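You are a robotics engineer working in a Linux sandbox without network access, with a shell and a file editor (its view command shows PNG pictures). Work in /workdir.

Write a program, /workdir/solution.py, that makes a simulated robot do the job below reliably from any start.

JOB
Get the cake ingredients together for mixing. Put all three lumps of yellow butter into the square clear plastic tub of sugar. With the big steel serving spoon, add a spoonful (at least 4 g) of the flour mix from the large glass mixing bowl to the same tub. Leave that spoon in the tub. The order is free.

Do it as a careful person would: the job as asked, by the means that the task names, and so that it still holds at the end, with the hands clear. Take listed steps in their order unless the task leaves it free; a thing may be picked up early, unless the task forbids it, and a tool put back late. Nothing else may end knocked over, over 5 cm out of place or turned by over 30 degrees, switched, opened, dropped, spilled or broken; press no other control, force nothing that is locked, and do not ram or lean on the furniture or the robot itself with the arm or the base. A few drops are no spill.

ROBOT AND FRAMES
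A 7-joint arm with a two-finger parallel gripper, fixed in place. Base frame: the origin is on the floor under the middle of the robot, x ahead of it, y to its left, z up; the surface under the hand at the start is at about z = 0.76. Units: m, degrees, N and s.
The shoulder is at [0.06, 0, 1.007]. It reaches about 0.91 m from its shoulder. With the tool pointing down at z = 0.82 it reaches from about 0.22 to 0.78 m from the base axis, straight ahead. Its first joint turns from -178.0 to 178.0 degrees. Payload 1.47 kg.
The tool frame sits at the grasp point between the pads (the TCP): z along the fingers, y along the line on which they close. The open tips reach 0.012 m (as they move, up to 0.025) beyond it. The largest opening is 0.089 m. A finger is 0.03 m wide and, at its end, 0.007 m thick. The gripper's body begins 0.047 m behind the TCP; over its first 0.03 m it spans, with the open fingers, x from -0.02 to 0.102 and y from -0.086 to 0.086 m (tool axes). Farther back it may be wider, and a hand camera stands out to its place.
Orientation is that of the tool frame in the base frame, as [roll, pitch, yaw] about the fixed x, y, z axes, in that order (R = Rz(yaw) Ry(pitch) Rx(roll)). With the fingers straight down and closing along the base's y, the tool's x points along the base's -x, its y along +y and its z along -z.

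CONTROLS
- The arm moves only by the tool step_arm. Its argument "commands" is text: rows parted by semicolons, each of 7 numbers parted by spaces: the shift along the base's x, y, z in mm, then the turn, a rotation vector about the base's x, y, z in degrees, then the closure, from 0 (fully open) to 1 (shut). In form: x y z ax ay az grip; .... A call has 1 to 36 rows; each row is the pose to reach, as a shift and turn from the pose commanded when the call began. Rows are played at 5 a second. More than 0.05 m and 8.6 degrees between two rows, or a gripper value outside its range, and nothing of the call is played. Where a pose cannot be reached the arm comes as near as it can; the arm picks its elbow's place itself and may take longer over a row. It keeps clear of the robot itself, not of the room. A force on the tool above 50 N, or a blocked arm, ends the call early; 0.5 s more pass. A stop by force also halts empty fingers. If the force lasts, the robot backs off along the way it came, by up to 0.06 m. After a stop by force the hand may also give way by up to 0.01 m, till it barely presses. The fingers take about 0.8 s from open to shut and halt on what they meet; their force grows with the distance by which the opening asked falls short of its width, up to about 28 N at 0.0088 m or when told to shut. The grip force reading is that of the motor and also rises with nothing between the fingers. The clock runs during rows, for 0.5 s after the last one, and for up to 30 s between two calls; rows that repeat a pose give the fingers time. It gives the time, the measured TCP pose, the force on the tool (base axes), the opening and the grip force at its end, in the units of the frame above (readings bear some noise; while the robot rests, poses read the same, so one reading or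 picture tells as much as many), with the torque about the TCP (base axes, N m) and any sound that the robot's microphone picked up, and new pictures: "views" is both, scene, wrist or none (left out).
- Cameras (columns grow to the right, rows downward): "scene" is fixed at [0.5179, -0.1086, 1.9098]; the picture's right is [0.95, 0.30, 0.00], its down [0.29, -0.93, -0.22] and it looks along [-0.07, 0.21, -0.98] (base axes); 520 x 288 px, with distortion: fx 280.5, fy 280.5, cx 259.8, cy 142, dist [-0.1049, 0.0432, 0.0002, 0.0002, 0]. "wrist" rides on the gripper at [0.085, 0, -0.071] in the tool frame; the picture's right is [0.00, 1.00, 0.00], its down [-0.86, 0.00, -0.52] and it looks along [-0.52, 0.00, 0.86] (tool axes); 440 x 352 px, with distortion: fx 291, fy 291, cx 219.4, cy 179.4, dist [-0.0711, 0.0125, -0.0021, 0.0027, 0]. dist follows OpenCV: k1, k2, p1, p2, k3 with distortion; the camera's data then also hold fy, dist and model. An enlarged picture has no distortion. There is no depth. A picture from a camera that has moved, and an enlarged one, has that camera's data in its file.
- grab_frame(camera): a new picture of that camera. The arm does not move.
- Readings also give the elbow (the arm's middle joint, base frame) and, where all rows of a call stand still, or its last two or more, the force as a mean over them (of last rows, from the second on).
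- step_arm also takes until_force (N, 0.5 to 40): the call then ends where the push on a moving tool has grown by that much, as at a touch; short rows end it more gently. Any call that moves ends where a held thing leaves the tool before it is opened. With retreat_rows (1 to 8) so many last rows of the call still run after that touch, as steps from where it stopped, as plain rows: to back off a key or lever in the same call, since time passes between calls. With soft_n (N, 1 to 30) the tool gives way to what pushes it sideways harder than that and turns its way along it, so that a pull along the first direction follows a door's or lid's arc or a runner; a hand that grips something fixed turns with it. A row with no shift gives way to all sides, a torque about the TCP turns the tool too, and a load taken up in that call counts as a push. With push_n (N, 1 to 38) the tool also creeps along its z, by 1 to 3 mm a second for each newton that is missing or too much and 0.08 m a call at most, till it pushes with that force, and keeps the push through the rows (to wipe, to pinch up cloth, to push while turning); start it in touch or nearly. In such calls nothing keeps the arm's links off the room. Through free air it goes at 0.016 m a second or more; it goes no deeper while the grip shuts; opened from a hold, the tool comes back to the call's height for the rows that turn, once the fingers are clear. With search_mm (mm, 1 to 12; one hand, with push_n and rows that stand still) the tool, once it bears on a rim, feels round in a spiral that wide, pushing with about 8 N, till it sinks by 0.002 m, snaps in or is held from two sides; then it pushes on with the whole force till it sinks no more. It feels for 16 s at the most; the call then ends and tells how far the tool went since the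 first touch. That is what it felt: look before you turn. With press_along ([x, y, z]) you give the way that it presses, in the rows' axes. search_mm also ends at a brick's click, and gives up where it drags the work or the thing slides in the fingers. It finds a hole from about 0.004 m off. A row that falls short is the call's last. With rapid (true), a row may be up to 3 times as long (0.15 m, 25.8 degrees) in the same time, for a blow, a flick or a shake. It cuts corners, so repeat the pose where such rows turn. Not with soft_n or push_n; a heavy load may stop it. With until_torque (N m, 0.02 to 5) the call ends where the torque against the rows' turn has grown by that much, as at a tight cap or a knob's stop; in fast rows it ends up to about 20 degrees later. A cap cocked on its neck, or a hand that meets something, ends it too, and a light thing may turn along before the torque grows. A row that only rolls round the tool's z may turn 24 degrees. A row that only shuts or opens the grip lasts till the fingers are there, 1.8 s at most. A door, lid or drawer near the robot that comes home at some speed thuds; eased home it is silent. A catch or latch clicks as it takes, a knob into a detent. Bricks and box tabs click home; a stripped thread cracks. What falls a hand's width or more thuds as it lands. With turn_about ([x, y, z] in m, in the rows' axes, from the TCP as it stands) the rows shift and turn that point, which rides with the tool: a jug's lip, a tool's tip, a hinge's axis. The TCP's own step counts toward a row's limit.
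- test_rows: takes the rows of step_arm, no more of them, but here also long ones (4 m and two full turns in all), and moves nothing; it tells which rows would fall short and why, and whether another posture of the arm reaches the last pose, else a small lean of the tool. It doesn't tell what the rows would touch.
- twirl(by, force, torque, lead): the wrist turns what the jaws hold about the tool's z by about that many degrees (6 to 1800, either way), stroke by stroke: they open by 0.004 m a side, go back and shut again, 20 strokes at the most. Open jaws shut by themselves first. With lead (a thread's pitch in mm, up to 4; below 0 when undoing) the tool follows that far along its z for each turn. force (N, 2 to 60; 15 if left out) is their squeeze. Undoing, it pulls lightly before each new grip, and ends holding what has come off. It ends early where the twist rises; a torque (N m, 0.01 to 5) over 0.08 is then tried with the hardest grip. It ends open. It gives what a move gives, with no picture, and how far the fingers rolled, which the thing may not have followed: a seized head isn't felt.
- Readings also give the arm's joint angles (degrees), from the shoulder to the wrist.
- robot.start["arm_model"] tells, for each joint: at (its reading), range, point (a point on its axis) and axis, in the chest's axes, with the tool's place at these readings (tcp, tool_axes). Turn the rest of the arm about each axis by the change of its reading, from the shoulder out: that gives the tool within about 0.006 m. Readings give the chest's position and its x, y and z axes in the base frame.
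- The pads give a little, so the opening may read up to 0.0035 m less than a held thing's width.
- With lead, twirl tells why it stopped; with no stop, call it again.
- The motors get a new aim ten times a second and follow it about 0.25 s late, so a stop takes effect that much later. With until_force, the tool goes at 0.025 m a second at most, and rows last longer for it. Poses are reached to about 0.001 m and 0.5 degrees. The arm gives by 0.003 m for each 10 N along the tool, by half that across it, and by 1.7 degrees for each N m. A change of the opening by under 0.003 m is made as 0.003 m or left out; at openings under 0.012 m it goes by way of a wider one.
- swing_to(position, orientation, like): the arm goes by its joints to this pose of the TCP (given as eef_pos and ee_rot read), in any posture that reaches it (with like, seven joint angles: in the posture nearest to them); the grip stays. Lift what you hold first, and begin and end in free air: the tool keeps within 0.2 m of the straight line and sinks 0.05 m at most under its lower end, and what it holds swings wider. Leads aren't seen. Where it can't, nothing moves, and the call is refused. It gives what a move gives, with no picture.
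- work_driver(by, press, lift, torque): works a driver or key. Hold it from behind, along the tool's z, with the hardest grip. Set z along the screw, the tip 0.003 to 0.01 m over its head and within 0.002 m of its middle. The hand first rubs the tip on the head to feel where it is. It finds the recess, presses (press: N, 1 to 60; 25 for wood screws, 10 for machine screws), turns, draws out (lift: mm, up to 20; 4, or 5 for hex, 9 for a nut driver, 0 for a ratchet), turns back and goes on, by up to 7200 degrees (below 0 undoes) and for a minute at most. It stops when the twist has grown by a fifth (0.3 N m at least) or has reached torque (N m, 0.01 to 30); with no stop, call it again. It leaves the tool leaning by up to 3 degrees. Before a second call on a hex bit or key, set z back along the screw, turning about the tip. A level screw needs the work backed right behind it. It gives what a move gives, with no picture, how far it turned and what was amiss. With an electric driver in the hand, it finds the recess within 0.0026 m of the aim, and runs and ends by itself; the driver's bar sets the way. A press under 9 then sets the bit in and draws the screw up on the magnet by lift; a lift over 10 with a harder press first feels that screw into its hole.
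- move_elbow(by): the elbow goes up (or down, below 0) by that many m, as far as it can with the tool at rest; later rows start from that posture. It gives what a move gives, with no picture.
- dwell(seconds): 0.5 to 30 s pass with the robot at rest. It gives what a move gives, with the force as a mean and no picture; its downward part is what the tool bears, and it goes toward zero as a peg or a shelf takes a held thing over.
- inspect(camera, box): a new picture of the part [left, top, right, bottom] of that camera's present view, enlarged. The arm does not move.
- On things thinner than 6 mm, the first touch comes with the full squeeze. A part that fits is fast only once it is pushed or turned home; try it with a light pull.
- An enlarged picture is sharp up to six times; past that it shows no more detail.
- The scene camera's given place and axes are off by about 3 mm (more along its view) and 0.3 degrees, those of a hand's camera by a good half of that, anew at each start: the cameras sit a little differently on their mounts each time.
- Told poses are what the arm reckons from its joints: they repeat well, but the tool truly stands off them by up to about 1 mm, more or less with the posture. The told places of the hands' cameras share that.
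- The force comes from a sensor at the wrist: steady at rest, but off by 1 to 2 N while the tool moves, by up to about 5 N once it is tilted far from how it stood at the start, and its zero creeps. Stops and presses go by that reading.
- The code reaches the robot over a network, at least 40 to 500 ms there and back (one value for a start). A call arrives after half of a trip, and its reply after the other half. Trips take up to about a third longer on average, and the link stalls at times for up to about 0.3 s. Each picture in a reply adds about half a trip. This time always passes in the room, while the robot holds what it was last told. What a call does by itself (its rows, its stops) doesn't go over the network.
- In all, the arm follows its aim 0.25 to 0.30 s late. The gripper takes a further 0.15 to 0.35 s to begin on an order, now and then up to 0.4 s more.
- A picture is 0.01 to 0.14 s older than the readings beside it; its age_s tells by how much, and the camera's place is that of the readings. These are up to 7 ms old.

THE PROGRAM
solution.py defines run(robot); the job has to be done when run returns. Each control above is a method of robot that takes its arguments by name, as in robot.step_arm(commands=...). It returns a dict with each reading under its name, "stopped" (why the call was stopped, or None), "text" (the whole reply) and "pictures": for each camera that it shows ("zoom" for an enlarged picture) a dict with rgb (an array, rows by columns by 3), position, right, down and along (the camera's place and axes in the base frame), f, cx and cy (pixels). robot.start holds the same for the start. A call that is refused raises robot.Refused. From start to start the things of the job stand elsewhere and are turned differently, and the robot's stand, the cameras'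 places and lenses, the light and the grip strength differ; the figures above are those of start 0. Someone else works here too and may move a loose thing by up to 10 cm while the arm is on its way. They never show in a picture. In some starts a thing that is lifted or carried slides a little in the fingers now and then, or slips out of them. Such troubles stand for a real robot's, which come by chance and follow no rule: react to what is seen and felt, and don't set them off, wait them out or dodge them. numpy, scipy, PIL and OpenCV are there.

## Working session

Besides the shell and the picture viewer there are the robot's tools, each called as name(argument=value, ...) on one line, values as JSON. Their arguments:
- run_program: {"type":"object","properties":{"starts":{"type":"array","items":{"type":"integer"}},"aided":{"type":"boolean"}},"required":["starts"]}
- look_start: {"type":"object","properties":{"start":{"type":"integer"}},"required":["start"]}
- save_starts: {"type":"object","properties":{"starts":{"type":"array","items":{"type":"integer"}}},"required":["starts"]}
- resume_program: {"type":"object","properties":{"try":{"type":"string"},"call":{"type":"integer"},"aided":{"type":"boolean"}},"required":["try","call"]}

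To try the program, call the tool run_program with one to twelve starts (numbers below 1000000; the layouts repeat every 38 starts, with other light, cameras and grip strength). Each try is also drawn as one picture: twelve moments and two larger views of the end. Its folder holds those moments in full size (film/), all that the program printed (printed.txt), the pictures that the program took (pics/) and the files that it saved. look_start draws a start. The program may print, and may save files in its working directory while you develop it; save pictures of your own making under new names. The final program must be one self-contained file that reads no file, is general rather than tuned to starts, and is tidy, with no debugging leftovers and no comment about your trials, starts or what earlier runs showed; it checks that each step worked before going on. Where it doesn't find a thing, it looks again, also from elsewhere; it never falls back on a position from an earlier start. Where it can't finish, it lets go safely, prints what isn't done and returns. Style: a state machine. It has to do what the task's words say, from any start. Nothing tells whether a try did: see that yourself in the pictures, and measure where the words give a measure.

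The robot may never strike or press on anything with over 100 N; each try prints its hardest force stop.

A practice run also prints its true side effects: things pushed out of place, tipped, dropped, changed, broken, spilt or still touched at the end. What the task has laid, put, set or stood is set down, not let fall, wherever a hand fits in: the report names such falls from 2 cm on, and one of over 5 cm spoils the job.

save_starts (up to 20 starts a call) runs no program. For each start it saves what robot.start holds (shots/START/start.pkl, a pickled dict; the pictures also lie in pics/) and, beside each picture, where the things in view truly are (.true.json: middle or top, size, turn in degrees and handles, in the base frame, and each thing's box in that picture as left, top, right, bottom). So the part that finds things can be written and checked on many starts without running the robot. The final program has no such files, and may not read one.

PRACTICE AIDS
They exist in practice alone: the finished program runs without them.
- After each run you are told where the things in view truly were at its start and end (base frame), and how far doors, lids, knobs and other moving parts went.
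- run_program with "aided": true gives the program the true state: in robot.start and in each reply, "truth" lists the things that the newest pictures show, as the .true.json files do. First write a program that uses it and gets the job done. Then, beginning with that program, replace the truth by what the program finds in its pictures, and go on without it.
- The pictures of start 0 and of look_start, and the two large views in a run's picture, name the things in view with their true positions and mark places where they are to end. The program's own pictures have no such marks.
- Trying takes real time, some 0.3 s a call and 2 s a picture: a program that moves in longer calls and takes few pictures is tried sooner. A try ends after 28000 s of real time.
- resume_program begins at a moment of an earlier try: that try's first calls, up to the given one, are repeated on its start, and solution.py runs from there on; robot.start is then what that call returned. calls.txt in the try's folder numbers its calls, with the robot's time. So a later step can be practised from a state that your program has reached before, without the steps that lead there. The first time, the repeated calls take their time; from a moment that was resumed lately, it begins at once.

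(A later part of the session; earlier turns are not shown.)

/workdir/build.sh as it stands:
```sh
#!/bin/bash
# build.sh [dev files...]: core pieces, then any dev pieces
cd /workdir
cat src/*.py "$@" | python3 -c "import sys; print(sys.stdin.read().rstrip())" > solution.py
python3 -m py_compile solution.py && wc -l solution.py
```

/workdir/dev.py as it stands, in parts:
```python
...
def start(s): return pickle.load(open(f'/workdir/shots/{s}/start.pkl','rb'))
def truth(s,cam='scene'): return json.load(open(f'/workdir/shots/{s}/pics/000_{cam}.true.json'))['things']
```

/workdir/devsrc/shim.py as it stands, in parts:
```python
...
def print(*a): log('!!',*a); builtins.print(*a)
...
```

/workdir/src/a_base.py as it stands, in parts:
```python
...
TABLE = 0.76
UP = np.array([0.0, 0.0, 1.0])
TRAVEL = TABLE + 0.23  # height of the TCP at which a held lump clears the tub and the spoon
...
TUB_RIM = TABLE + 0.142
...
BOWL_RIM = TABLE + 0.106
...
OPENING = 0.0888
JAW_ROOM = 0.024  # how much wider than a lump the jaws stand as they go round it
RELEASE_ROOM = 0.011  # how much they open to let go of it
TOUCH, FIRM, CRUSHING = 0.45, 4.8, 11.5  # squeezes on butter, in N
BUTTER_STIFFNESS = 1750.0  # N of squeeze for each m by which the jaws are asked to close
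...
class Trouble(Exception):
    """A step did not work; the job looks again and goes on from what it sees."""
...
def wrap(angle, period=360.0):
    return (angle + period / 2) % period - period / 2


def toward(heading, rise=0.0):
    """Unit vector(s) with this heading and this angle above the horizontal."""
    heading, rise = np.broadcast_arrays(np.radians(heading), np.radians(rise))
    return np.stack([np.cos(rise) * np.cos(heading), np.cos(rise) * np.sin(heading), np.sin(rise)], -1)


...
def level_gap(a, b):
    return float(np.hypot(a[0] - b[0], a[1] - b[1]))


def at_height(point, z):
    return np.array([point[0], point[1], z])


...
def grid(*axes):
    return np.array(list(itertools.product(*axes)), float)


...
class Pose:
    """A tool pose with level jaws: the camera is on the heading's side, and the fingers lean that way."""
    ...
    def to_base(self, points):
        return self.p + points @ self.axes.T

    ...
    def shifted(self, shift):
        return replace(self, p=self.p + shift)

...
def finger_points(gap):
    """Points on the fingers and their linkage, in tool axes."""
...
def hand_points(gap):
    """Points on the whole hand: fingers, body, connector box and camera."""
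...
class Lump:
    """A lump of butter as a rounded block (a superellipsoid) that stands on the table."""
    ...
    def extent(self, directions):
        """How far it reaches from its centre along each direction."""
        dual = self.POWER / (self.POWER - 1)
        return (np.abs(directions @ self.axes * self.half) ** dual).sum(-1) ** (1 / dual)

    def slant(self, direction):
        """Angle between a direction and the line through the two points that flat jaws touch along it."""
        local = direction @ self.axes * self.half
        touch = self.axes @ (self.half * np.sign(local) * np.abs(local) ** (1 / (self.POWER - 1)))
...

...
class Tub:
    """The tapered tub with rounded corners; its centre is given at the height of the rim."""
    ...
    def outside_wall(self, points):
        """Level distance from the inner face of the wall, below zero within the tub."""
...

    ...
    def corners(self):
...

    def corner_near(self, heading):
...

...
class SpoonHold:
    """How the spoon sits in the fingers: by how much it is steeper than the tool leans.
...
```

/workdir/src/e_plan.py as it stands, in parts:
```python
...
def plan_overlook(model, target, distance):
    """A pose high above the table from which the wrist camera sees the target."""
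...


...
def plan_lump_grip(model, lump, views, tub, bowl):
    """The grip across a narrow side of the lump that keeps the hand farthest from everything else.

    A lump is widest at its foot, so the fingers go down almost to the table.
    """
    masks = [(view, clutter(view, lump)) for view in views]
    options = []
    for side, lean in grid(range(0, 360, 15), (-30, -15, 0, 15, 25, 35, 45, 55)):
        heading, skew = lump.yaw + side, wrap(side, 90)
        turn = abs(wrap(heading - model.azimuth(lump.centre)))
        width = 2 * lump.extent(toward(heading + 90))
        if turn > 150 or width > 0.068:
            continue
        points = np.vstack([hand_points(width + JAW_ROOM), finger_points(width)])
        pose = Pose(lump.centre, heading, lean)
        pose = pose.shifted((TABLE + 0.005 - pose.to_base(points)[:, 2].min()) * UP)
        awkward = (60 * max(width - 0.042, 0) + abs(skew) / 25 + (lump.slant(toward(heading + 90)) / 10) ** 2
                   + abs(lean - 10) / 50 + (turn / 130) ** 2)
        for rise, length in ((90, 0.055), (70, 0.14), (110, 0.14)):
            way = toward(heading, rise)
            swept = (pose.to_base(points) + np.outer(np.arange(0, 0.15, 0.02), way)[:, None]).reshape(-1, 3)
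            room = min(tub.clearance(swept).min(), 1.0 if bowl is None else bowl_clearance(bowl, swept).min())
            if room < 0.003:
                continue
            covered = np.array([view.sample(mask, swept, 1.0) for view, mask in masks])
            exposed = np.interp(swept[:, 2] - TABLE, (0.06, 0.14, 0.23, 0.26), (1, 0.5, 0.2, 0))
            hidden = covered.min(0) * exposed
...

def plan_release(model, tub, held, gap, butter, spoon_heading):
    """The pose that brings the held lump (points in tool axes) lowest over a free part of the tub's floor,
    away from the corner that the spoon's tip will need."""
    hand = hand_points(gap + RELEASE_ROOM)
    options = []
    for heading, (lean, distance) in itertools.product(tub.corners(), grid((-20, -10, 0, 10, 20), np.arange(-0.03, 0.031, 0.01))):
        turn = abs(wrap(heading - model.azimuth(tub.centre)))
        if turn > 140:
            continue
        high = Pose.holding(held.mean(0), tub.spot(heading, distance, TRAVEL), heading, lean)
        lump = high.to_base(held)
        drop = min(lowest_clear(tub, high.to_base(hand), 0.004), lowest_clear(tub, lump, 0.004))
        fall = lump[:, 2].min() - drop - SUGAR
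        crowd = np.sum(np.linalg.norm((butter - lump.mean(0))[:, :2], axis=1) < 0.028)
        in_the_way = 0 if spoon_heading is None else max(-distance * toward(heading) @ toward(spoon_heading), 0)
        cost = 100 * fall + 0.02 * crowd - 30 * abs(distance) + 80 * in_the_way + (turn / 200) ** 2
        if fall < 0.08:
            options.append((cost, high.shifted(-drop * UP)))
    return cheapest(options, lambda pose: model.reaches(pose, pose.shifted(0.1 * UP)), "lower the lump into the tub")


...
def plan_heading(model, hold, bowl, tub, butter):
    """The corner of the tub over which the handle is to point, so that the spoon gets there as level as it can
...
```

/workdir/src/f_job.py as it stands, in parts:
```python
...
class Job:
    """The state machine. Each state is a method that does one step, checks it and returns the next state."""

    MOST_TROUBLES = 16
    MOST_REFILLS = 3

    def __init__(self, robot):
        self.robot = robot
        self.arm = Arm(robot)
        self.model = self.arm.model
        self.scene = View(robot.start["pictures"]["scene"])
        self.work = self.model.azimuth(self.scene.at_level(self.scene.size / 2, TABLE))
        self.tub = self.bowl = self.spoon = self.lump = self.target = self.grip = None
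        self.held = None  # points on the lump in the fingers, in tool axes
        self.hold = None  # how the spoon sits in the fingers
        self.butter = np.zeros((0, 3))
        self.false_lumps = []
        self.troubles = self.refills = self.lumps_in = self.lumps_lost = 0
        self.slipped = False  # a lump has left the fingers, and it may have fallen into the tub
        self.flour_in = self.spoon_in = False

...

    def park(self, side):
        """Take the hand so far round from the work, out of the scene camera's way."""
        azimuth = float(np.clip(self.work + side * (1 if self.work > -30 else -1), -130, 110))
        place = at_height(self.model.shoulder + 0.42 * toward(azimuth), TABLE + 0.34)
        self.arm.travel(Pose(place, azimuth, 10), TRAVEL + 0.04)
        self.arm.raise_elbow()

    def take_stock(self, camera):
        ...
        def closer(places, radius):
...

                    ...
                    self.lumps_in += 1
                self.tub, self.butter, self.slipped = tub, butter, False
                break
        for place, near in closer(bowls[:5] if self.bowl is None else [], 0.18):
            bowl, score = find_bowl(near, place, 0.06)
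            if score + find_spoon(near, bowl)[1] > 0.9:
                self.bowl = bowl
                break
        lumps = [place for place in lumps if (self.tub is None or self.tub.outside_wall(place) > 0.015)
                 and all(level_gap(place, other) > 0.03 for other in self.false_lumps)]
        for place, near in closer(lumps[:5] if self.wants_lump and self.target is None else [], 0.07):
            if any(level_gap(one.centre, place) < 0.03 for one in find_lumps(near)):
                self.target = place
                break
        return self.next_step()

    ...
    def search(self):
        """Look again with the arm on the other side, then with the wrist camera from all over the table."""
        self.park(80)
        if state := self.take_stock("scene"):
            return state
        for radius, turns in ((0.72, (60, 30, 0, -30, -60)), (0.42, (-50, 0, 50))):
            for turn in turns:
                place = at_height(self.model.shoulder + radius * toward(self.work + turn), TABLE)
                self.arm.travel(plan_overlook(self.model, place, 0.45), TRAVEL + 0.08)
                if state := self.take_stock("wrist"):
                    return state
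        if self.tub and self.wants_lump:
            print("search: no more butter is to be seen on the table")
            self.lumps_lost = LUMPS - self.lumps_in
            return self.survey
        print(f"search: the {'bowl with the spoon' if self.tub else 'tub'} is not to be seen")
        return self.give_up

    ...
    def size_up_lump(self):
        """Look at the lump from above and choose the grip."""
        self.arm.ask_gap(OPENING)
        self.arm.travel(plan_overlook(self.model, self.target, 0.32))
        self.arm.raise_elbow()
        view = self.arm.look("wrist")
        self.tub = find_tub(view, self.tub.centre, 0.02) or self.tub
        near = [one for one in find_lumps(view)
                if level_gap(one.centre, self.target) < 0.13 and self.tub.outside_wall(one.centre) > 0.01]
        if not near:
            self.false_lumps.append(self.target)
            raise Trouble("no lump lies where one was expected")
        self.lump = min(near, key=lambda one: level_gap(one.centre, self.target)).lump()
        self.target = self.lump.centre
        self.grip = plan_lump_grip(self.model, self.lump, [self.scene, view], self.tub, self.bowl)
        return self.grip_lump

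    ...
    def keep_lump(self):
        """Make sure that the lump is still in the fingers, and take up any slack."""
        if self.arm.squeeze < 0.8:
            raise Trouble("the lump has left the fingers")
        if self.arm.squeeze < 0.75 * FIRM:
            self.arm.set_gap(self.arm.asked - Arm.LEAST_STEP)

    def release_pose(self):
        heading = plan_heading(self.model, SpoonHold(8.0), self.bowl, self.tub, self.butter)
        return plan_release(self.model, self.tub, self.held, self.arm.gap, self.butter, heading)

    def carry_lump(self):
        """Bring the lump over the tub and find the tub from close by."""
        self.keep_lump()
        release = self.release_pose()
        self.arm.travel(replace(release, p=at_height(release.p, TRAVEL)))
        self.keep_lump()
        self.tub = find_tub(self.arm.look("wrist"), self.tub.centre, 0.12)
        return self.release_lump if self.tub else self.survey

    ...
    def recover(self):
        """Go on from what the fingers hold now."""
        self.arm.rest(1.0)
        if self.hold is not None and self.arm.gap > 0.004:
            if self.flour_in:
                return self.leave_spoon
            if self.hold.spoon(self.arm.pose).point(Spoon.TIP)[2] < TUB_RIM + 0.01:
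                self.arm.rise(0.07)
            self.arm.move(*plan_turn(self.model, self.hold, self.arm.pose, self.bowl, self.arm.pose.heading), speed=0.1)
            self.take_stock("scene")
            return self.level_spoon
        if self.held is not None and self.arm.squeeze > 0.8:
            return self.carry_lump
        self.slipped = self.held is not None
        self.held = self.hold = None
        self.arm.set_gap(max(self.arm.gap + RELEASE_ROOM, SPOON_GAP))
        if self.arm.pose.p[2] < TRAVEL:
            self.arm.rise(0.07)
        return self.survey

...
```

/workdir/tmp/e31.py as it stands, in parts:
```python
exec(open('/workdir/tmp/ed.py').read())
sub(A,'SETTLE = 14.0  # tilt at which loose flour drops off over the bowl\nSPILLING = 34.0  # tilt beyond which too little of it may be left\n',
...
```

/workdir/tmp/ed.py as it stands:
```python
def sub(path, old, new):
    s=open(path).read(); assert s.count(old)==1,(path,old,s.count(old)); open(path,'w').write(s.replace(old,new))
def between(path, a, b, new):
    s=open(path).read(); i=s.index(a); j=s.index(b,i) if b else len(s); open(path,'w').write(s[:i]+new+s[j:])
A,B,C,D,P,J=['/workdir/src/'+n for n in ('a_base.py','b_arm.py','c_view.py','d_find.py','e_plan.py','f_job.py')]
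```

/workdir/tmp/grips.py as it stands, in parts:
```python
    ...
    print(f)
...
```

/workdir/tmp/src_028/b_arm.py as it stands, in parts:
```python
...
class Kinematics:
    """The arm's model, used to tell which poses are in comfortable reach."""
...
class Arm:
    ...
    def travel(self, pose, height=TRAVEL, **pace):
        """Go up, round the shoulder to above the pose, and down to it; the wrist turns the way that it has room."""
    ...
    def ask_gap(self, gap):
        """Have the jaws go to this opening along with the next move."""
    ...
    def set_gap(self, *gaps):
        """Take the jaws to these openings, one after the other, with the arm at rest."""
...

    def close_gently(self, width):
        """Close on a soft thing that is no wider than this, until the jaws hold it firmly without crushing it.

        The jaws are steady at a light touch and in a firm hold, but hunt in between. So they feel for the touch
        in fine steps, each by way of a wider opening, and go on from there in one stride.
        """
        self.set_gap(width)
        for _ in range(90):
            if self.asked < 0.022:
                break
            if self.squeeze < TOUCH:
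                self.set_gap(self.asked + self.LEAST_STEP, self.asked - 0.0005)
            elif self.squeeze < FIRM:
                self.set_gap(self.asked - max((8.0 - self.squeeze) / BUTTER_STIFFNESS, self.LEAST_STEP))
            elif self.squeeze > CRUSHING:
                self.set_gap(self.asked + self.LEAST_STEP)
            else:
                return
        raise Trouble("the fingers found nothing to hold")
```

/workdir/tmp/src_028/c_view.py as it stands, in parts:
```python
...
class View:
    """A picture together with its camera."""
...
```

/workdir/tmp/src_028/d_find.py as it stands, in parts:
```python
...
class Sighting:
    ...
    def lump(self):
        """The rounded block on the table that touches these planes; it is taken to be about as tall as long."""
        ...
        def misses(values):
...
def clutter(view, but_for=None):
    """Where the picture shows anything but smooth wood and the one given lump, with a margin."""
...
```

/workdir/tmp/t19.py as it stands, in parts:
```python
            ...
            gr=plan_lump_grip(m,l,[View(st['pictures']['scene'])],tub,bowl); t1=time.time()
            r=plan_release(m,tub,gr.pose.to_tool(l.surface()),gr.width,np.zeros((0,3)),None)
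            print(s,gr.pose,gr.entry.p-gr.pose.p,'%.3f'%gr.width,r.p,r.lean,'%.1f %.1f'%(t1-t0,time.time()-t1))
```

```bash
cd /workdir; cp -r src tmp/src_028b; cat > tmp/e1.py <<'E'
exec(open('/workdir/tmp/ed.py').read())
sub(P,'''    A lump is widest at its foot, so the fingers go down almost to the table.
    """
    masks = [(view, clutter(view, lump)) for view in views]
    options = []
    for side, lean in grid(range(0, 360, 15), (-30, -15, 0, 15, 25, 35, 45, 55)):
        heading, skew = lump.yaw + side, wrap(side, 90)
        turn = abs(wrap(heading - model.azimuth(lump.centre)))
        width = 2 * lump.extent(toward(heading + 90))
        if turn > 150 or width > 0.068:
            continue
        points = np.vstack([hand_points(width + JAW_ROOM), finger_points(width)])
        pose = Pose(lump.centre, heading, lean)
        pose = pose.shifted((TABLE + 0.005 - pose.to_base(points)[:, 2].min()) * UP)
        awkward = (60 * max(width - 0.042, 0) + abs(skew) / 25 + (lump.slant(toward(heading + 90)) / 10) ** 2
                   + abs(lean - 10) / 50 + (turn / 130) ** 2)
''','''    A lump is widest at its foot, so the fingers go down almost to the table. One at the edge of the reach is taken
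    with the arm stretched out toward it and the TCP a little short of it.
    """
    masks = [(view, clutter(view, lump)) for view in views]
    azimuth = model.azimuth(lump.centre)
    usual = grid(lump.yaw + np.arange(0, 360, 15), (-30, -15, 0, 15, 25, 35, 45, 55), [0])
    stretched = grid(azimuth + np.arange(-20, 21, 10), [58], (0, 0.005, 0.01, 0.015))
    options = []
    for heading, lean, short in np.vstack([usual, stretched]):
        turn, skew = abs(wrap(heading - azimuth)), abs(wrap(heading - lump.yaw, 90))
        width = 2 * lump.extent(toward(heading + 90))
        if turn > 150 or width > 0.068:
            continue
        points = np.vstack([hand_points(width + JAW_ROOM), finger_points(width)])
        pose = Pose(lump.centre - short * toward(heading), heading, lean)
        pose = pose.shifted((TABLE + 0.005 - pose.to_base(points)[:, 2].min()) * UP)
        awkward = (60 * max(width - 0.042, 0) + skew / 25 + (lump.slant(toward(heading + 90)) / 10) ** 2
                   + abs(lean - 10) / 50 + (turn / 130) ** 2 + short / 0.004)
''')
sub(P,'''def plan_release(model, tub, held, gap, butter, spoon_heading):
    """The pose that brings the held lump (points in tool axes) lowest over a free part of the tub's floor,
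    away from the corner that the spoon's tip will need."""''','''def plan_release(model, tub, headings, held, gap, butter, spoon_heading):
    """The pose with one of these headings that brings the held lump (points in tool axes) lowest over a free part
    of the tub's floor, away from the corner that the spoon's tip will need."""''')
sub(P,'''    for heading, (lean, distance) in itertools.product(tub.corners(), grid((-20, -10, 0, 10, 20), np.arange(-0.03, 0.031, 0.01))):
        turn = abs(wrap(heading - model.azimuth(tub.centre)))
        if turn > 140:
''','''    for heading, lean, distance in grid(headings, range(-20, 21, 10), np.arange(-0.03, 0.031, 0.01)):
        turn = abs(wrap(heading - model.azimuth(tub.centre)))
        if turn > 140:
''')
sub(J,'''    def release_pose(self):
        heading = plan_heading(self.model, SpoonHold(8.0), self.bowl, self.tub, self.butter)
        return plan_release(self.model, self.tub, self.held, self.arm.gap, self.butter, heading)
''','''    def release_pose(self, headings):
        spoon_heading = plan_heading(self.model, SpoonHold(8.0), self.bowl, self.tub, self.butter)
        return plan_release(self.model, self.tub, headings, self.held, self.arm.gap, self.butter, spoon_heading)
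''')
sub(J,'''        release = self.release_pose()
        self.arm.travel(replace(release, p=at_height(release.p, TRAVEL)))''','''        release = self.release_pose(self.tub.corners())
        self.arm.travel(replace(release, p=at_height(release.p, TRAVEL)))''')
sub(J,'''        release = self.release_pose()
        self.arm.travel(replace(release, p=at_height(release.p, TUB_RIM + 0.05))''','''        release = self.release_pose([self.tub.corner_near(self.arm.pose.heading)])
        self.arm.travel(replace(release, p=at_height(release.p, TUB_RIM + 0.05))''')
sub(J,'''    MOST_REFILLS = 3
''','''    MOST_MISSES = 4  # at one place of a lump
    MOST_REFILLS = 3
''')
sub(J,'''        self.false_lumps = []
''','''        self.missed = []  # places where a lump could not be taken, once for each time
''')
sub(J,'''        lumps = [place for place in lumps if (self.tub is None or self.tub.outside_wall(place) > 0.015)
                 and all(level_gap(place, other) > 0.03 for other in self.false_lumps)]
        for place, near in closer(lumps[:5] if self.wants_lump and self.target is None else [], 0.07):
''','''        lumps = [place for place in lumps if self.wants_lump and self.target is None and self.misses(place) < self.MOST_MISSES
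                 and (self.tub is None or self.tub.outside_wall(place) > 0.015)]
        for place, near in closer(sorted(lumps[:5], key=self.misses), 0.07):
''')
sub(J,'''    def park(self, side):''','''    def misses(self, place):
        return sum(level_gap(place, other) < 0.03 for other in self.missed)

    def park(self, side):''')
sub(J,'''        """Look at the lump from above and choose the grip."""
        self.arm.ask_gap(OPENING)
        self.arm.travel(plan_overlook(self.model, self.target, 0.32))
''','''        """Look at the lump from above, after a miss from another side, and choose the grip."""
        aside = (0.0, 0.08, -0.08)[self.misses(self.target) % 3] * toward(self.model.azimuth(self.target) + 90)
        self.arm.ask_gap(OPENING)
        self.arm.travel(plan_overlook(self.model, self.target + aside, 0.32))
''')
sub(J,'''            self.false_lumps.append(self.target)
''','')
sub(J,'''        self.slipped = self.held is not None
        self.held = self.hold = None
''','''        if self.target is not None:
            self.missed.append(self.target)
        self.slipped = self.held is not None
        self.held = self.hold = None
''')
sub(J,'''print("search: no more butter is to be seen on the table")''','''print("search: no more butter that can be taken is to be seen on the table")''')
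E
python tmp/e1.py && ./build.sh devsrc/shim.py; sed -i 's/plan_release(m,tub,gr.pose/plan_release(m,tub,tub.corners(),gr.pose/' tmp/t19.py; python tmp/t19.py
cat > tmp/t31.py <<'E'
exec(open('/workdir/tmp/pre.py').read())
s=37
st=start(s); m=Kinematics(st); T=truth(s); g=lambda n:[t for t in T if n in t['name']][0]
bowl=at_height(g('bowl')['centre'],BOWL_RIM); tub=Tub(at_height(g('tub')['centre'],TUB_RIM),g('tub')['yaw'])
for r in (0.86,0.875,0.883,0.89):
    t0=time.time(); l=Lump(at_height(m.shoulder+r*toward(-49.7),0.789),165,(0.018,0.027,0.029))
    try:
        gr=plan_lump_grip(m,l,[View(st['pictures']['scene'])],tub,bowl); print(r,gr,level_gap(gr.pose.p,l.centre),time.time()-t0)
    except Trouble as e: print(r,e,time.time()-t0)
E
python tmp/t31.py
```

```text
1542 solution.py
0 Pose(p=array([0.321, 0.377, 0.793]), heading=np.float64(373.0), lean=np.float64(15.0)) [0.    0.    0.055] 0.041 [0.603 0.155 0.869] 10.0 4.1 3.3
0 Pose(p=array([0.673, 0.537, 0.794]), heading=np.float64(-7.0), lean=np.float64(45.0)) [0.    0.    0.055] 0.037 [0.604 0.154 0.87 ] 10.0 2.6 1.9
0 Pose(p=array([0.437, 0.208, 0.793]), heading=np.float64(35.0), lean=np.float64(15.0)) [0.    0.    0.055] 0.037 [0.58  0.167 0.872] -10.0 2.1 2.4
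5 Pose(p=array([0.671, 0.375, 0.793]), heading=np.float64(58.0), lean=np.float64(15.0)) [0.    0.    0.055] 0.041 [0.542 0.201 0.869] 10.0 2.6 1.4
5 Pose(p=array([0.729, 0.296, 0.791]), heading=np.float64(-2.0), lean=np.float64(15.0)) [0.    0.    0.055] 0.055 [0.532 0.201 0.868] 0.0 2.1 1.6
5 Pose(p=array([0.585, 0.582, 0.794]), heading=np.float64(391.0), lean=np.float64(25.0)) [0.    0.    0.055] 0.042 [0.518 0.201 0.872] -10.0 5.0 1.4
31 Pose(p=array([0.123, 0.603, 0.79 ]), heading=np.float64(51.0), lean=np.float64(0.0)) [0.    0.    0.055] 0.038 [0.343 0.619 0.868] 10.0 2.3 2.7
31 Pose(p=array([0.016, 0.876, 0.791]), heading=np.float64(91.0), lean=np.float64(55.0)) [0.    0.    0.055] 0.055 [0.345 0.612 0.869] 0.0 3.7 2.0
31 Pose(p=array([0.076, 0.556, 0.793]), heading=np.float64(28.0), lean=np.float64(15.0)) [0.    0.    0.055] 0.037 [0.342 0.621 0.869] 10.0 2.5 2.1
34 Pose(p=array([0.598, 0.402, 0.793]), heading=np.float64(61.0), lean=np.float64(15.0)) [0.    0.    0.055] 0.041 [0.688 0.14  0.869] 10.0 2.6 1.4
34 Pose(p=array([0.602, 0.478, 0.793]), heading=np.float64(113.0), lean=np.float64(15.0)) [0.    0.    0.055] 0.037 [0.67  0.147 0.868] -10.0 3.5 1.4
34 Pose(p=array([0.596, 0.299, 0.792]), heading=np.float64(64.0), lean=np.float64(55.0)) [0.    0.    0.055] 0.037 [0.668 0.148 0.868] -10.0 2.0 1.5
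0.86 Grip(pose=Pose(p=array([ 0.616, -0.656,  0.791]), heading=np.float64(-29.700000000000003), lean=np.float64(58.0)), entry=Pose(p=array([ 0.575, -0.632,  0.922]), heading=np.float64(-29.700000000000003), lean=np.float64(58.0)), width=np.float64(0.05443604906813909)) 0.0 5.508808851242065
0.875 Grip(pose=Pose(p=array([ 0.626, -0.667,  0.791]), heading=np.float64(315.0), lean=np.float64(55.0)), entry=Pose(p=array([ 0.626, -0.667,  0.846]), heading=np.float64(315.0), lean=np.float64(55.0)), width=np.float64(0.05332307634385833)) 0.0 5.828878879547119
0.883 Grip(pose=Pose(p=array([ 0.628, -0.67 ,  0.791]), heading=np.float64(-49.70000000000001), lean=np.float64(58.0)), entry=Pose(p=array([ 0.628, -0.67 ,  0.846]), heading=np.float64(-49.70000000000001), lean=np.float64(58.0)), width=np.float64(0.05256402100968875)) 0.00499999999999998 11.004281044006348
0.89 Grip(pose=Pose(p=array([ 0.624, -0.669,  0.791]), heading=np.float64(-39.70000000000001), lean=np.float64(58.0)), entry=Pose(p=array([ 0.624, -0.669,  0.846]), heading=np.float64(-39.70000000000001), lean=np.float64(58.0)), width=np.float64(0.05394110830231262)) 0.015000000000000006 19.472938060760498
```

run_program(starts=[113,107], aided=true)

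```text
start 113: the program ran to its end; ended at 343 s after 134 calls; force stops 0; side effects: none; picture: runs/029_start113/film.png
truly, at the start (base frame, m): butter piece middle [0.436, -0.626, 0.784], turned 59.0 degrees; clear plastic tub middle [0.219, -0.635, 0.831], turned 170.0 degrees; butter piece middle [0.634, -0.611, 0.789], turned 170.0 degrees; butter piece middle [0.367, -0.637, 0.782], turned 93.0 degrees; steel serving spoon middle [-0.01, -0.702, 0.833], turned 97.0 degrees; large glass mixing bowl middle [-0.017, -0.654, 0.813], turned 180.0 degrees
truly, at the end (base frame, m): butter piece middle [0.207, -0.604, 0.815], turned 86.0 degrees; clear plastic tub middle [0.219, -0.635, 0.831], turned 170.0 degrees; butter piece middle [0.218, -0.64, 0.79], turned 117.0 degrees; butter piece middle [0.245, -0.665, 0.812], turned -163.0 degrees; steel serving spoon middle [0.192, -0.653, 0.867], turned 33.0 degrees; large glass mixing bowl middle [-0.017, -0.654, 0.813], turned 180.0 degrees; salt mill plunger middle [0.401, -0.718, 0.878], slid to -0.0 (shut 0.0, open 0.016); baking powder lid middle [0.052, -0.794, 0.857], turned 165.0 degrees; steel salt mill middle [0.401, -0.718, 0.812], turned 180.0 degrees; strawberry middle [0.31, -0.776, 0.781], turned -82.0 degrees; strawberry middle [0.264, -0.817, 0.788], turned 102.0 degrees; strawberry middle [0.278, -0.797, 0.78], turned 136.0 degrees; strawberry middle [0.325, -0.827, 0.804], turned -46.0 degrees; strawberry middle [0.29, -0.848, 0.804], turned 162.0 degrees; strawberry middle [0.328, -0.794, 0.784], turned -19.0 degrees; strawberry middle [0.299, -0.814, 0.784], turned -152.0 degrees
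truly, parts that move: salt mill plunger slides from 0 (shut) to 16 (open) mm: -0 at the start, -0 to -0 on the way, -0 at the end
grip_lump: the lump is not between the fingers
Done: the butter, a spoonful of flour and the spoon are in the tub.

start 107: the program ran to its end; ended at 446 s after 171 calls; force stops 0; side effects: none; picture: runs/029_start107/film.png
truly, at the start (base frame, m): butter piece middle [0.123, 0.603, 0.784], turned 51.0 degrees; clear plastic tub middle [0.345, 0.61, 0.831], turned -29.0 degrees; butter piece middle [0.016, 0.876, 0.789], turned -89.0 degrees; butter piece middle [0.076, 0.556, 0.782], turned -152.0 degrees; steel serving spoon middle [0.539, 0.525, 0.833], turned -128.0 degrees; large glass mixing bowl middle [0.51, 0.486, 0.813], turned -45.0 degrees
truly, at the end (base frame, m): butter piece middle [0.369, 0.619, 0.807], turned -155.0 degrees; clear plastic tub middle [0.345, 0.61, 0.831], turned -29.0 degrees; butter piece middle [0.35, 0.592, 0.786], turned -113.0 degrees; butter piece middle [0.336, 0.637, 0.799], turned -90.0 degrees; steel serving spoon middle [0.375, 0.618, 0.865], turned -164.0 degrees; large glass mixing bowl middle [0.51, 0.486, 0.813], turned -45.0 degrees; salt mill plunger middle [0.259, 0.826, 0.878], slid to -0.0 (shut 0.0, open 0.016); baking powder lid middle [0.56, 0.634, 0.857], turned -60.0 degrees; white baking powder tub middle [0.56, 0.634, 0.81], turned -60.0 degrees; steel salt mill middle [0.259, 0.826, 0.812], turned -45.0 degrees; strawberry middle [0.426, 0.8, 0.788], turned -123.0 degrees; gold butter wrapper middle [0.493, 0.707, 0.788], turned -67.0 degrees; strawberry middle [0.364, 0.803, 0.781], turned 53.0 degrees; strawberry middle [0.402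, 0.795, 0.78], turned -89.0 degrees; strawberry middle [0.43, 0.84, 0.804], turned -63.0 degrees; strawberry middle [0.399, 0.823, 0.784], turned -17.0 degrees
truly, parts that move: salt mill plunger slides from 0 (shut) to 16 (open) mm: -0 at the start, -0 to -0 on the way, -0 at the end
carry_lump: the held thing slipped out of the fingers
Done: the butter, a spoonful of flour and the spoon are in the tub.
```

```bash
cd /workdir; python tmp/grips.py 'runs/029*' | cut -c1-220; grep -n -B14 -A8 '!! carry' runs/029_start107/log.txt | cut -c1-260
```

```text
runs/029_start107/log.txt
    [60 14] 53.0:53.2/0.1 52.5:52.4/1.2 48.6:50.8/4.0 45.4:49.2/11.7 48.6:50.8/4.1 45.4:49.2/11.8 48.6:50.8/4.7 45.4:49.2/11.6 48.6:50.8/5.2 48.6:50.8/4.1 48.6:50.8/4.6 |48.6:48.8/0.0*
    [60 11] 54.6:54.4/0.3 54.1:54.0/0.7 50.0:52.0/5.2 50.0:52.0/5.5 50.0:52.0/5.4 |50.0:52.0/4.9 |50.0:52.0/5.5 50.0:52.0/4.9
    [60 15] 36.9:36.8/0.0 36.4:36.4/0.9 32.4:34.4/7.4 32.4:34.4/7.0 32.4:34.4/7.8 |32.4:34.4/7.0 |32.4:34.4/7.4 32.4:34.4/7.2 45.4:44.8/0.0 45.4:44.8/0.0
    [44 15] 37.2:37.2/0.1 36.7:36.8/0.8 32.6:35.2/6.9 32.6:35.2/6.8 32.6:35.2/6.8 |32.6:34.8/5.4 |32.6:34.8/5.3 32.6:34.8/5.3 45.8:45.2/0.1 45.8:45.2/0.1
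runs/029_start113/log.txt
    [60 14] 53.0:52.9/0.3 52.5:52.9/0.5 48.2:50.4/5.6 48.2:50.4/5.2 48.2:50.4/5.4 |48.2:50.4/5.8 |48.2:50.4/5.7 48.2:50.4/5.5
    [50 16] 42.1:42.5/0.2 41.6:42.1/1.3 37.8:40.3/5.8 37.7:40.3/5.6 37.7:40.3/5.6 |37.7:40.3/5.9 |37.7:40.3/5.6 37.7:40.3/5.8 51.3:51.8/0.1 51.3:51.8/0.0
    [56 3] 56.3:56.2/0.1
    [55 2] 55.2:54.7/0.1 38.2:40.0/3.9 35.0:39.2/10.0 35.0:39.2/10.1 35.0:39.2/10.6 |35.0:39.2/10.4 |35.0:39.2/10.1 35.0:39.2/10.2 50.2:50.0/0.1 50.2:50.0/0.2
38-  27 step_arm t68.3 p[0.016, 0.8757, 0.7923] rot[-179.9, -55.4, 91.2] F[-0.1, 0.3, -0.9] gap 0.0524 sq 1.2 ask 0.0525 q[93, 86, -2, 35, -4, 4, 6] 
39-  28 step_arm t70.7 p[0.016, 0.8757, 0.7925] rot[-179.9, -55.4, 91.2] F[0.0, 0.4, -0.9] gap 0.0508 sq 4.0 ask 0.0486 q[93, 86, -2, 35, -4, 4, 6] 
40-  29 step_arm t72.1 p[0.016, 0.8756, 0.7925] rot[-179.9, -55.4, 91.2] F[0.0, 0.0, -0.8] gap 0.0492 sq 11.7 ask 0.0454 q[93, 86, -2, 35, -4, 4, 6] 
41-  30 step_arm t74.1 p[0.0161, 0.8756, 0.7927] rot[-179.9, -55.4, 91.2] F[-0.1, 0.3, -0.8] gap 0.0508 sq 4.1 ask 0.0486 q[93, 86, -2, 35, -4, 4, 6] 
42-  31 step_arm t75.6 p[0.016, 0.8756, 0.7927] rot[-179.9, -55.4, 91.2] F[0.1, 0.1, -0.7] gap 0.0492 sq 11.8 ask 0.0454 q[93, 86, -2, 35, -4, 4, 6] 
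43-  32 step_arm t77.5 p[0.0161, 0.8756, 0.7927] rot[-179.9, -55.3, 91.2] F[0.1, 0.1, -0.5] gap 0.0508 sq 4.7 ask 0.0486 q[93, 86, -2, 35, -4, 4, 6] 
44-  33 step_arm t79.2 p[0.016, 0.8756, 0.7927] rot[180.0, -55.3, 91.3] F[0.0, 0.2, -0.6] gap 0.0492 sq 11.6 ask 0.0454 q[93, 86, -2, 35, -4, 4, 6] 
45-  34 step_arm t81.1 p[0.0161, 0.8754, 0.7924] rot[180.0, -55.3, 91.3] F[0.2, 0.3, -0.9] gap 0.0508 sq 5.2 ask 0.0486 q[93, 85, -2, 35, -4, 4, 6] 
46-  35 step_arm t83.1 p[0.0161, 0.8757, 0.7996] rot[180.0, -55.3, 91.3] F[0.2, 0.4, -1.5] gap 0.0508 sq 4.1 ask 0.0486 q[93, 84, -2, 37, -4, 4, 6] 
47-  36 step_arm t85.3 p[0.016, 0.8757, 0.8473] rot[180.0, -55.3, 91.3] F[0.0, 0.5, -1.6] gap 0.0508 sq 4.6 ask 0.0486 q[94, 75, -2, 46, -4, 4, 6] 
48-   -> 
49-STATE carry_lump cpu 12.6
50-  37 step_arm t92.0 p[0.0359, 0.8674, 0.9901] rot[179.6, -53.0, 92.3] F[-0.2, 0.4, -1.0] gap 0.0488 sq 0.0 ask 0.0486 q[90, 58, 3, 51, -4, 18, 2] stopped in row 6: the held thing left the tool
51-     >> heard: thud
52:!! carry_lump: the held thing slipped out of the fingers
53-STATE recover cpu 16.9
54-  38 dwell t93.9 p[0.0358, 0.8675, 0.9905] rot[179.6, -53.1, 92.3] F[0.0, 0.36, -0.97] M[0.07, 0.01, 0.01] gap 0.0488 sq 0.1 q[90, 58, 3, 51, -4, 18, 2] 
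55-  39 step_arm t95.5 p[0.0358, 0.8675, 0.9905] rot[179.6, -53.1, 92.3] F[-0.1, 0.3, -0.9] gap 0.0596 sq 0.0 ask 0.0598 q[90, 58, 3, 51, -4, 18, 2] 
56-   -> 
57-STATE survey cpu 17.0
58-  40 step_arm t103.7 p[0.4716, -0.082, 1.1002] rot[-180.0, -10.0, -11.4] F[-0.2, 0.0, 0.0] gap 0.0596 sq 0.1 ask 0.0598 q[27, -23, -31, 117, -14, 74, 12] 
59-  41 swing_to t105.7 p[0.4721, -0.082, 1.0998] rot[-180.0, -10.1, -11.4] F[-0.1, 0.4, 0.0] gap 0.0596 sq 0.1 q[-11, -19, 0, 117, 0, 72, 0] 
60-  42 grab_frame scene
```

```bash
cd /workdir; python tmp/grips.py 'runs/02[4-8]*start107' 'runs/028*' | cut -c1-200 | head -90; grep -n " T " runs/029_start107/log.txt | sed -n '5,9p' | cut -c1-250
```

```text
runs/024_start107/log.txt
    [58 13] 51.7:52.0/0.3 51.2:51.6/1.4 47.5:49.6/7.0 47.5:49.6/7.2 |47.5:46.4/0.1*
    [60 13] 35.8:36.0/0.1 35.4:35.2/1.1 31.4:33.6/8.0 31.4:33.6/8.4 |31.4:33.2/6.9 |31.4:33.2/7.4 31.4:31.6/8.3*
    [31 0] |31.4:31.6/8.7 |31.4:31.6/7.9 31.4:31.6/7.9 42.6:42.4/0.1 42.6:42.4/0.0
    [58 1] 58.5:58.4/0.1 58.0:58.0/0.4 57.5:58.0/0.7 53.3:55.6/6.2 53.4:55.6/6.5 |53.4:52.8/0.1*
    [60 23] 48.9:49.2/0.1 48.4:48.4/0.5 44.2:43.6/0.9 40.1:39.6/3.1 36.9:36.4/2.5* 33.7:34.0/3.6 30.5:32.0/4.9 30.5:30.0/0.0*
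    [60 14] 53.4:53.2/0.1 52.9:53.2/0.7 48.7:48.0/1.5 45.0:45.6/3.6 41.8:43.2/4.8 41.8:41.2/0.2*
    [60 13] 53.9:54.0/0.2 53.4:53.2/0.9 49.3:48.8/1.8 45.8:46.4/3.6 42.6:44.8/6.0 42.5:42.0/0.3*
    [60 4] 58.1:58.0/0.1 57.6:57.6/1.4 53.9:56.0/4.8 53.9:56.0/4.7 |53.9:54.0/0.1*
    [58 15] 50.5:50.8/0.3 50.0:50.4/1.4 46.3:48.4/6.8 46.3:48.4/7.1 |46.3:47.6/5.3 |46.3:47.6/4.6 46.3:45.2/0.1*
    [42 12] 36.4:36.8/0.3 35.9:36.4/1.4 32.2:34.8/8.3 32.1:34.8/8.2 |32.1:34.4/6.2 |32.1:34.4/7.0 32.1:34.4/6.7 45.4:45.6/0.0 45.4:45.6/0.0
runs/027_start107/log.txt
runs/028_start107/log.txt
    [60 14] 53.4:53.6/0.1 52.9:52.8/1.1 48.9:50.4/5.4 48.9:50.4/6.0 48.9:50.4/5.4 |48.9:50.4/5.6 |48.9:50.4/5.5 48.9:50.4/5.7
    [43 14] 36.7:36.8/0.2 36.2:36.0/0.7 32.0:34.4/7.4 32.1:34.4/7.3 32.1:34.0/5.7 |32.1:34.0/6.0 |32.1:34.0/6.3 32.1:34.0/6.0 45.0:45.2/0.0 45.0:45.2/0.1
    [44 15] 36.7:37.2/0.1 36.2:36.8/0.7 32.0:34.8/9.5 32.1:34.8/9.4 32.1:34.8/9.4 |32.1:34.8/8.6 |32.1:34.8/8.6
    [32 0] |32.1:34.8/8.8 |32.1:34.8/8.2 32.1:34.8/8.9 45.8:46.0/0.1 45.8:46.0/0.0
17:     T piece [0.123, 0.603, 0.784] y51.0 t0 | tub [0.345, 0.61, 0.831] y-29.0 t0 | piece [0.016, 0.876, 0.789] y-89.0 t0 | piece [0.076, 0.556, 0.782] y-152.0 t0 | spoon [0.539, 0.525, 0.833] y-128.0 t33
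23:     T piece [0.123, 0.603, 0.784] y51.0 t0 | tub [0.345, 0.61, 0.831] y-29.0 t0 | piece [0.016, 0.876, 0.789] y-89.0 t0 | piece [0.076, 0.556, 0.782] y-152.0 t0 | spoon [0.539, 0.525, 0.833] y-128.0 t33
61:     T piece [0.123, 0.603, 0.784] y51.0 t0 | tub [0.345, 0.61, 0.831] y-29.0 t0 | piece [0.133, 0.883, 0.773] y-148.0 t106 | piece [0.076, 0.556, 0.782] y-152.0 t0 | spoon [0.539, 0.525, 0.833] y-128.0 t33
63:     T piece [0.123, 0.603, 0.784] y51.0 t0 | tub [0.345, 0.61, 0.831] y-29.0 t0 | piece [0.133, 0.883, 0.773] y-148.0 t106 | piece [0.076, 0.556, 0.782] y-152.0 t0 | spoon [0.539, 0.525, 0.833] y-128.0 t33
65:     T piece [0.123, 0.603, 0.784] y51.0 t0 | tub [0.345, 0.61, 0.831] y-29.0 t0 | piece [0.133, 0.883, 0.773] y-148.0 t106 | piece [0.076, 0.556, 0.782] y-152.0 t0 | spoon [0.539, 0.525, 0.833] y-128.0 t33
```

```bash
cd /workdir; cat > tmp/e2.py <<'E'
exec(open('/workdir/tmp/ed.py').read())
sub(A,'TOUCH, FIRM, CRUSHING = 0.45, 4.8, 11.5  # squeezes on butter, in N','TOUCH, SLACK, FIRM, IDEAL, CRUSHING = 0.45, 3.6, 6.0, 8.3, 11.0  # squeezes on butter, in N')
between(B,'    def close_gently(self, width):',None,'''    def adjust_gap(self, change):
        """The jaws make no small step, so a small change goes by way of a wider opening."""
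        gap = self.asked + change
        detour = [max(gap, self.asked) + self.LEAST_STEP] if abs(change) < self.LEAST_STEP else []
        self.set_gap(*detour, gap)

    def close_gently(self, width):
        """Close on a soft thing that is no wider than this, until the jaws hold it firmly without crushing it.

        The jaws are steady at a light touch and in a firm hold, but hunt in between. So they feel for the touch
        in fine steps, and go on from there in one stride.
        """
        self.set_gap(width)
        for _ in range(90):
            if FIRM <= self.squeeze <= CRUSHING:
                return
            if self.asked < 0.022:
                break
            self.adjust_gap(-0.0005 if self.squeeze < TOUCH else (self.squeeze - IDEAL) / BUTTER_STIFFNESS)
        raise Trouble("the fingers found nothing to hold")


''')
sub(J,'if self.arm.squeeze < 0.75 * FIRM:','if self.arm.squeeze < SLACK:')
E
python tmp/e2.py && ./build.sh devsrc/shim.py; tail -5 src/b_arm.py | cat -A | cut -c1-80; cat tmp/grips.py
```

```text
1543 solution.py
                break$
            self.adjust_gap(-0.0005 if self.squeeze < TOUCH else (self.squeeze -
        raise Trouble("the fingers found nothing to hold")$
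$
$
import re,glob,sys
for f in sorted(glob.glob(sys.argv[1]+'/log.txt')):
    print(f)
    st=None; seq=[]
    def flush():
        global seq
        if seq:
            k=next((i for i,x in enumerate(seq) if x[2]>0.35 or x[3]),len(seq))
            print('   ',f"[{seq[0][0]:.0f} {k}]",' '.join(f"{'|' if x[4] else ''}{x[0]:.1f}:{x[1]:.1f}/{x[2]}{x[3]}" for x in seq[max(k-1,0):][:22]))
        seq=[]
    for l in open(f):
        if l.startswith('STATE'):
            s=l.split()[1]
            if s not in('carry_lump','release_lump'): flush()
            st=s; first=True
        m=re.search(r'gap ([\d.]+) sq ([\d.]+) ask ([\d.]+)',l)
        if m and st in('grip_lump','carry_lump','release_lump') and float(m[3])<0.06:
            seq.append((float(m[3])*1000,float(m[1])*1000,float(m[2]),'*' if 'left the' in l else '',first and st!='grip_lump')); first=False
```

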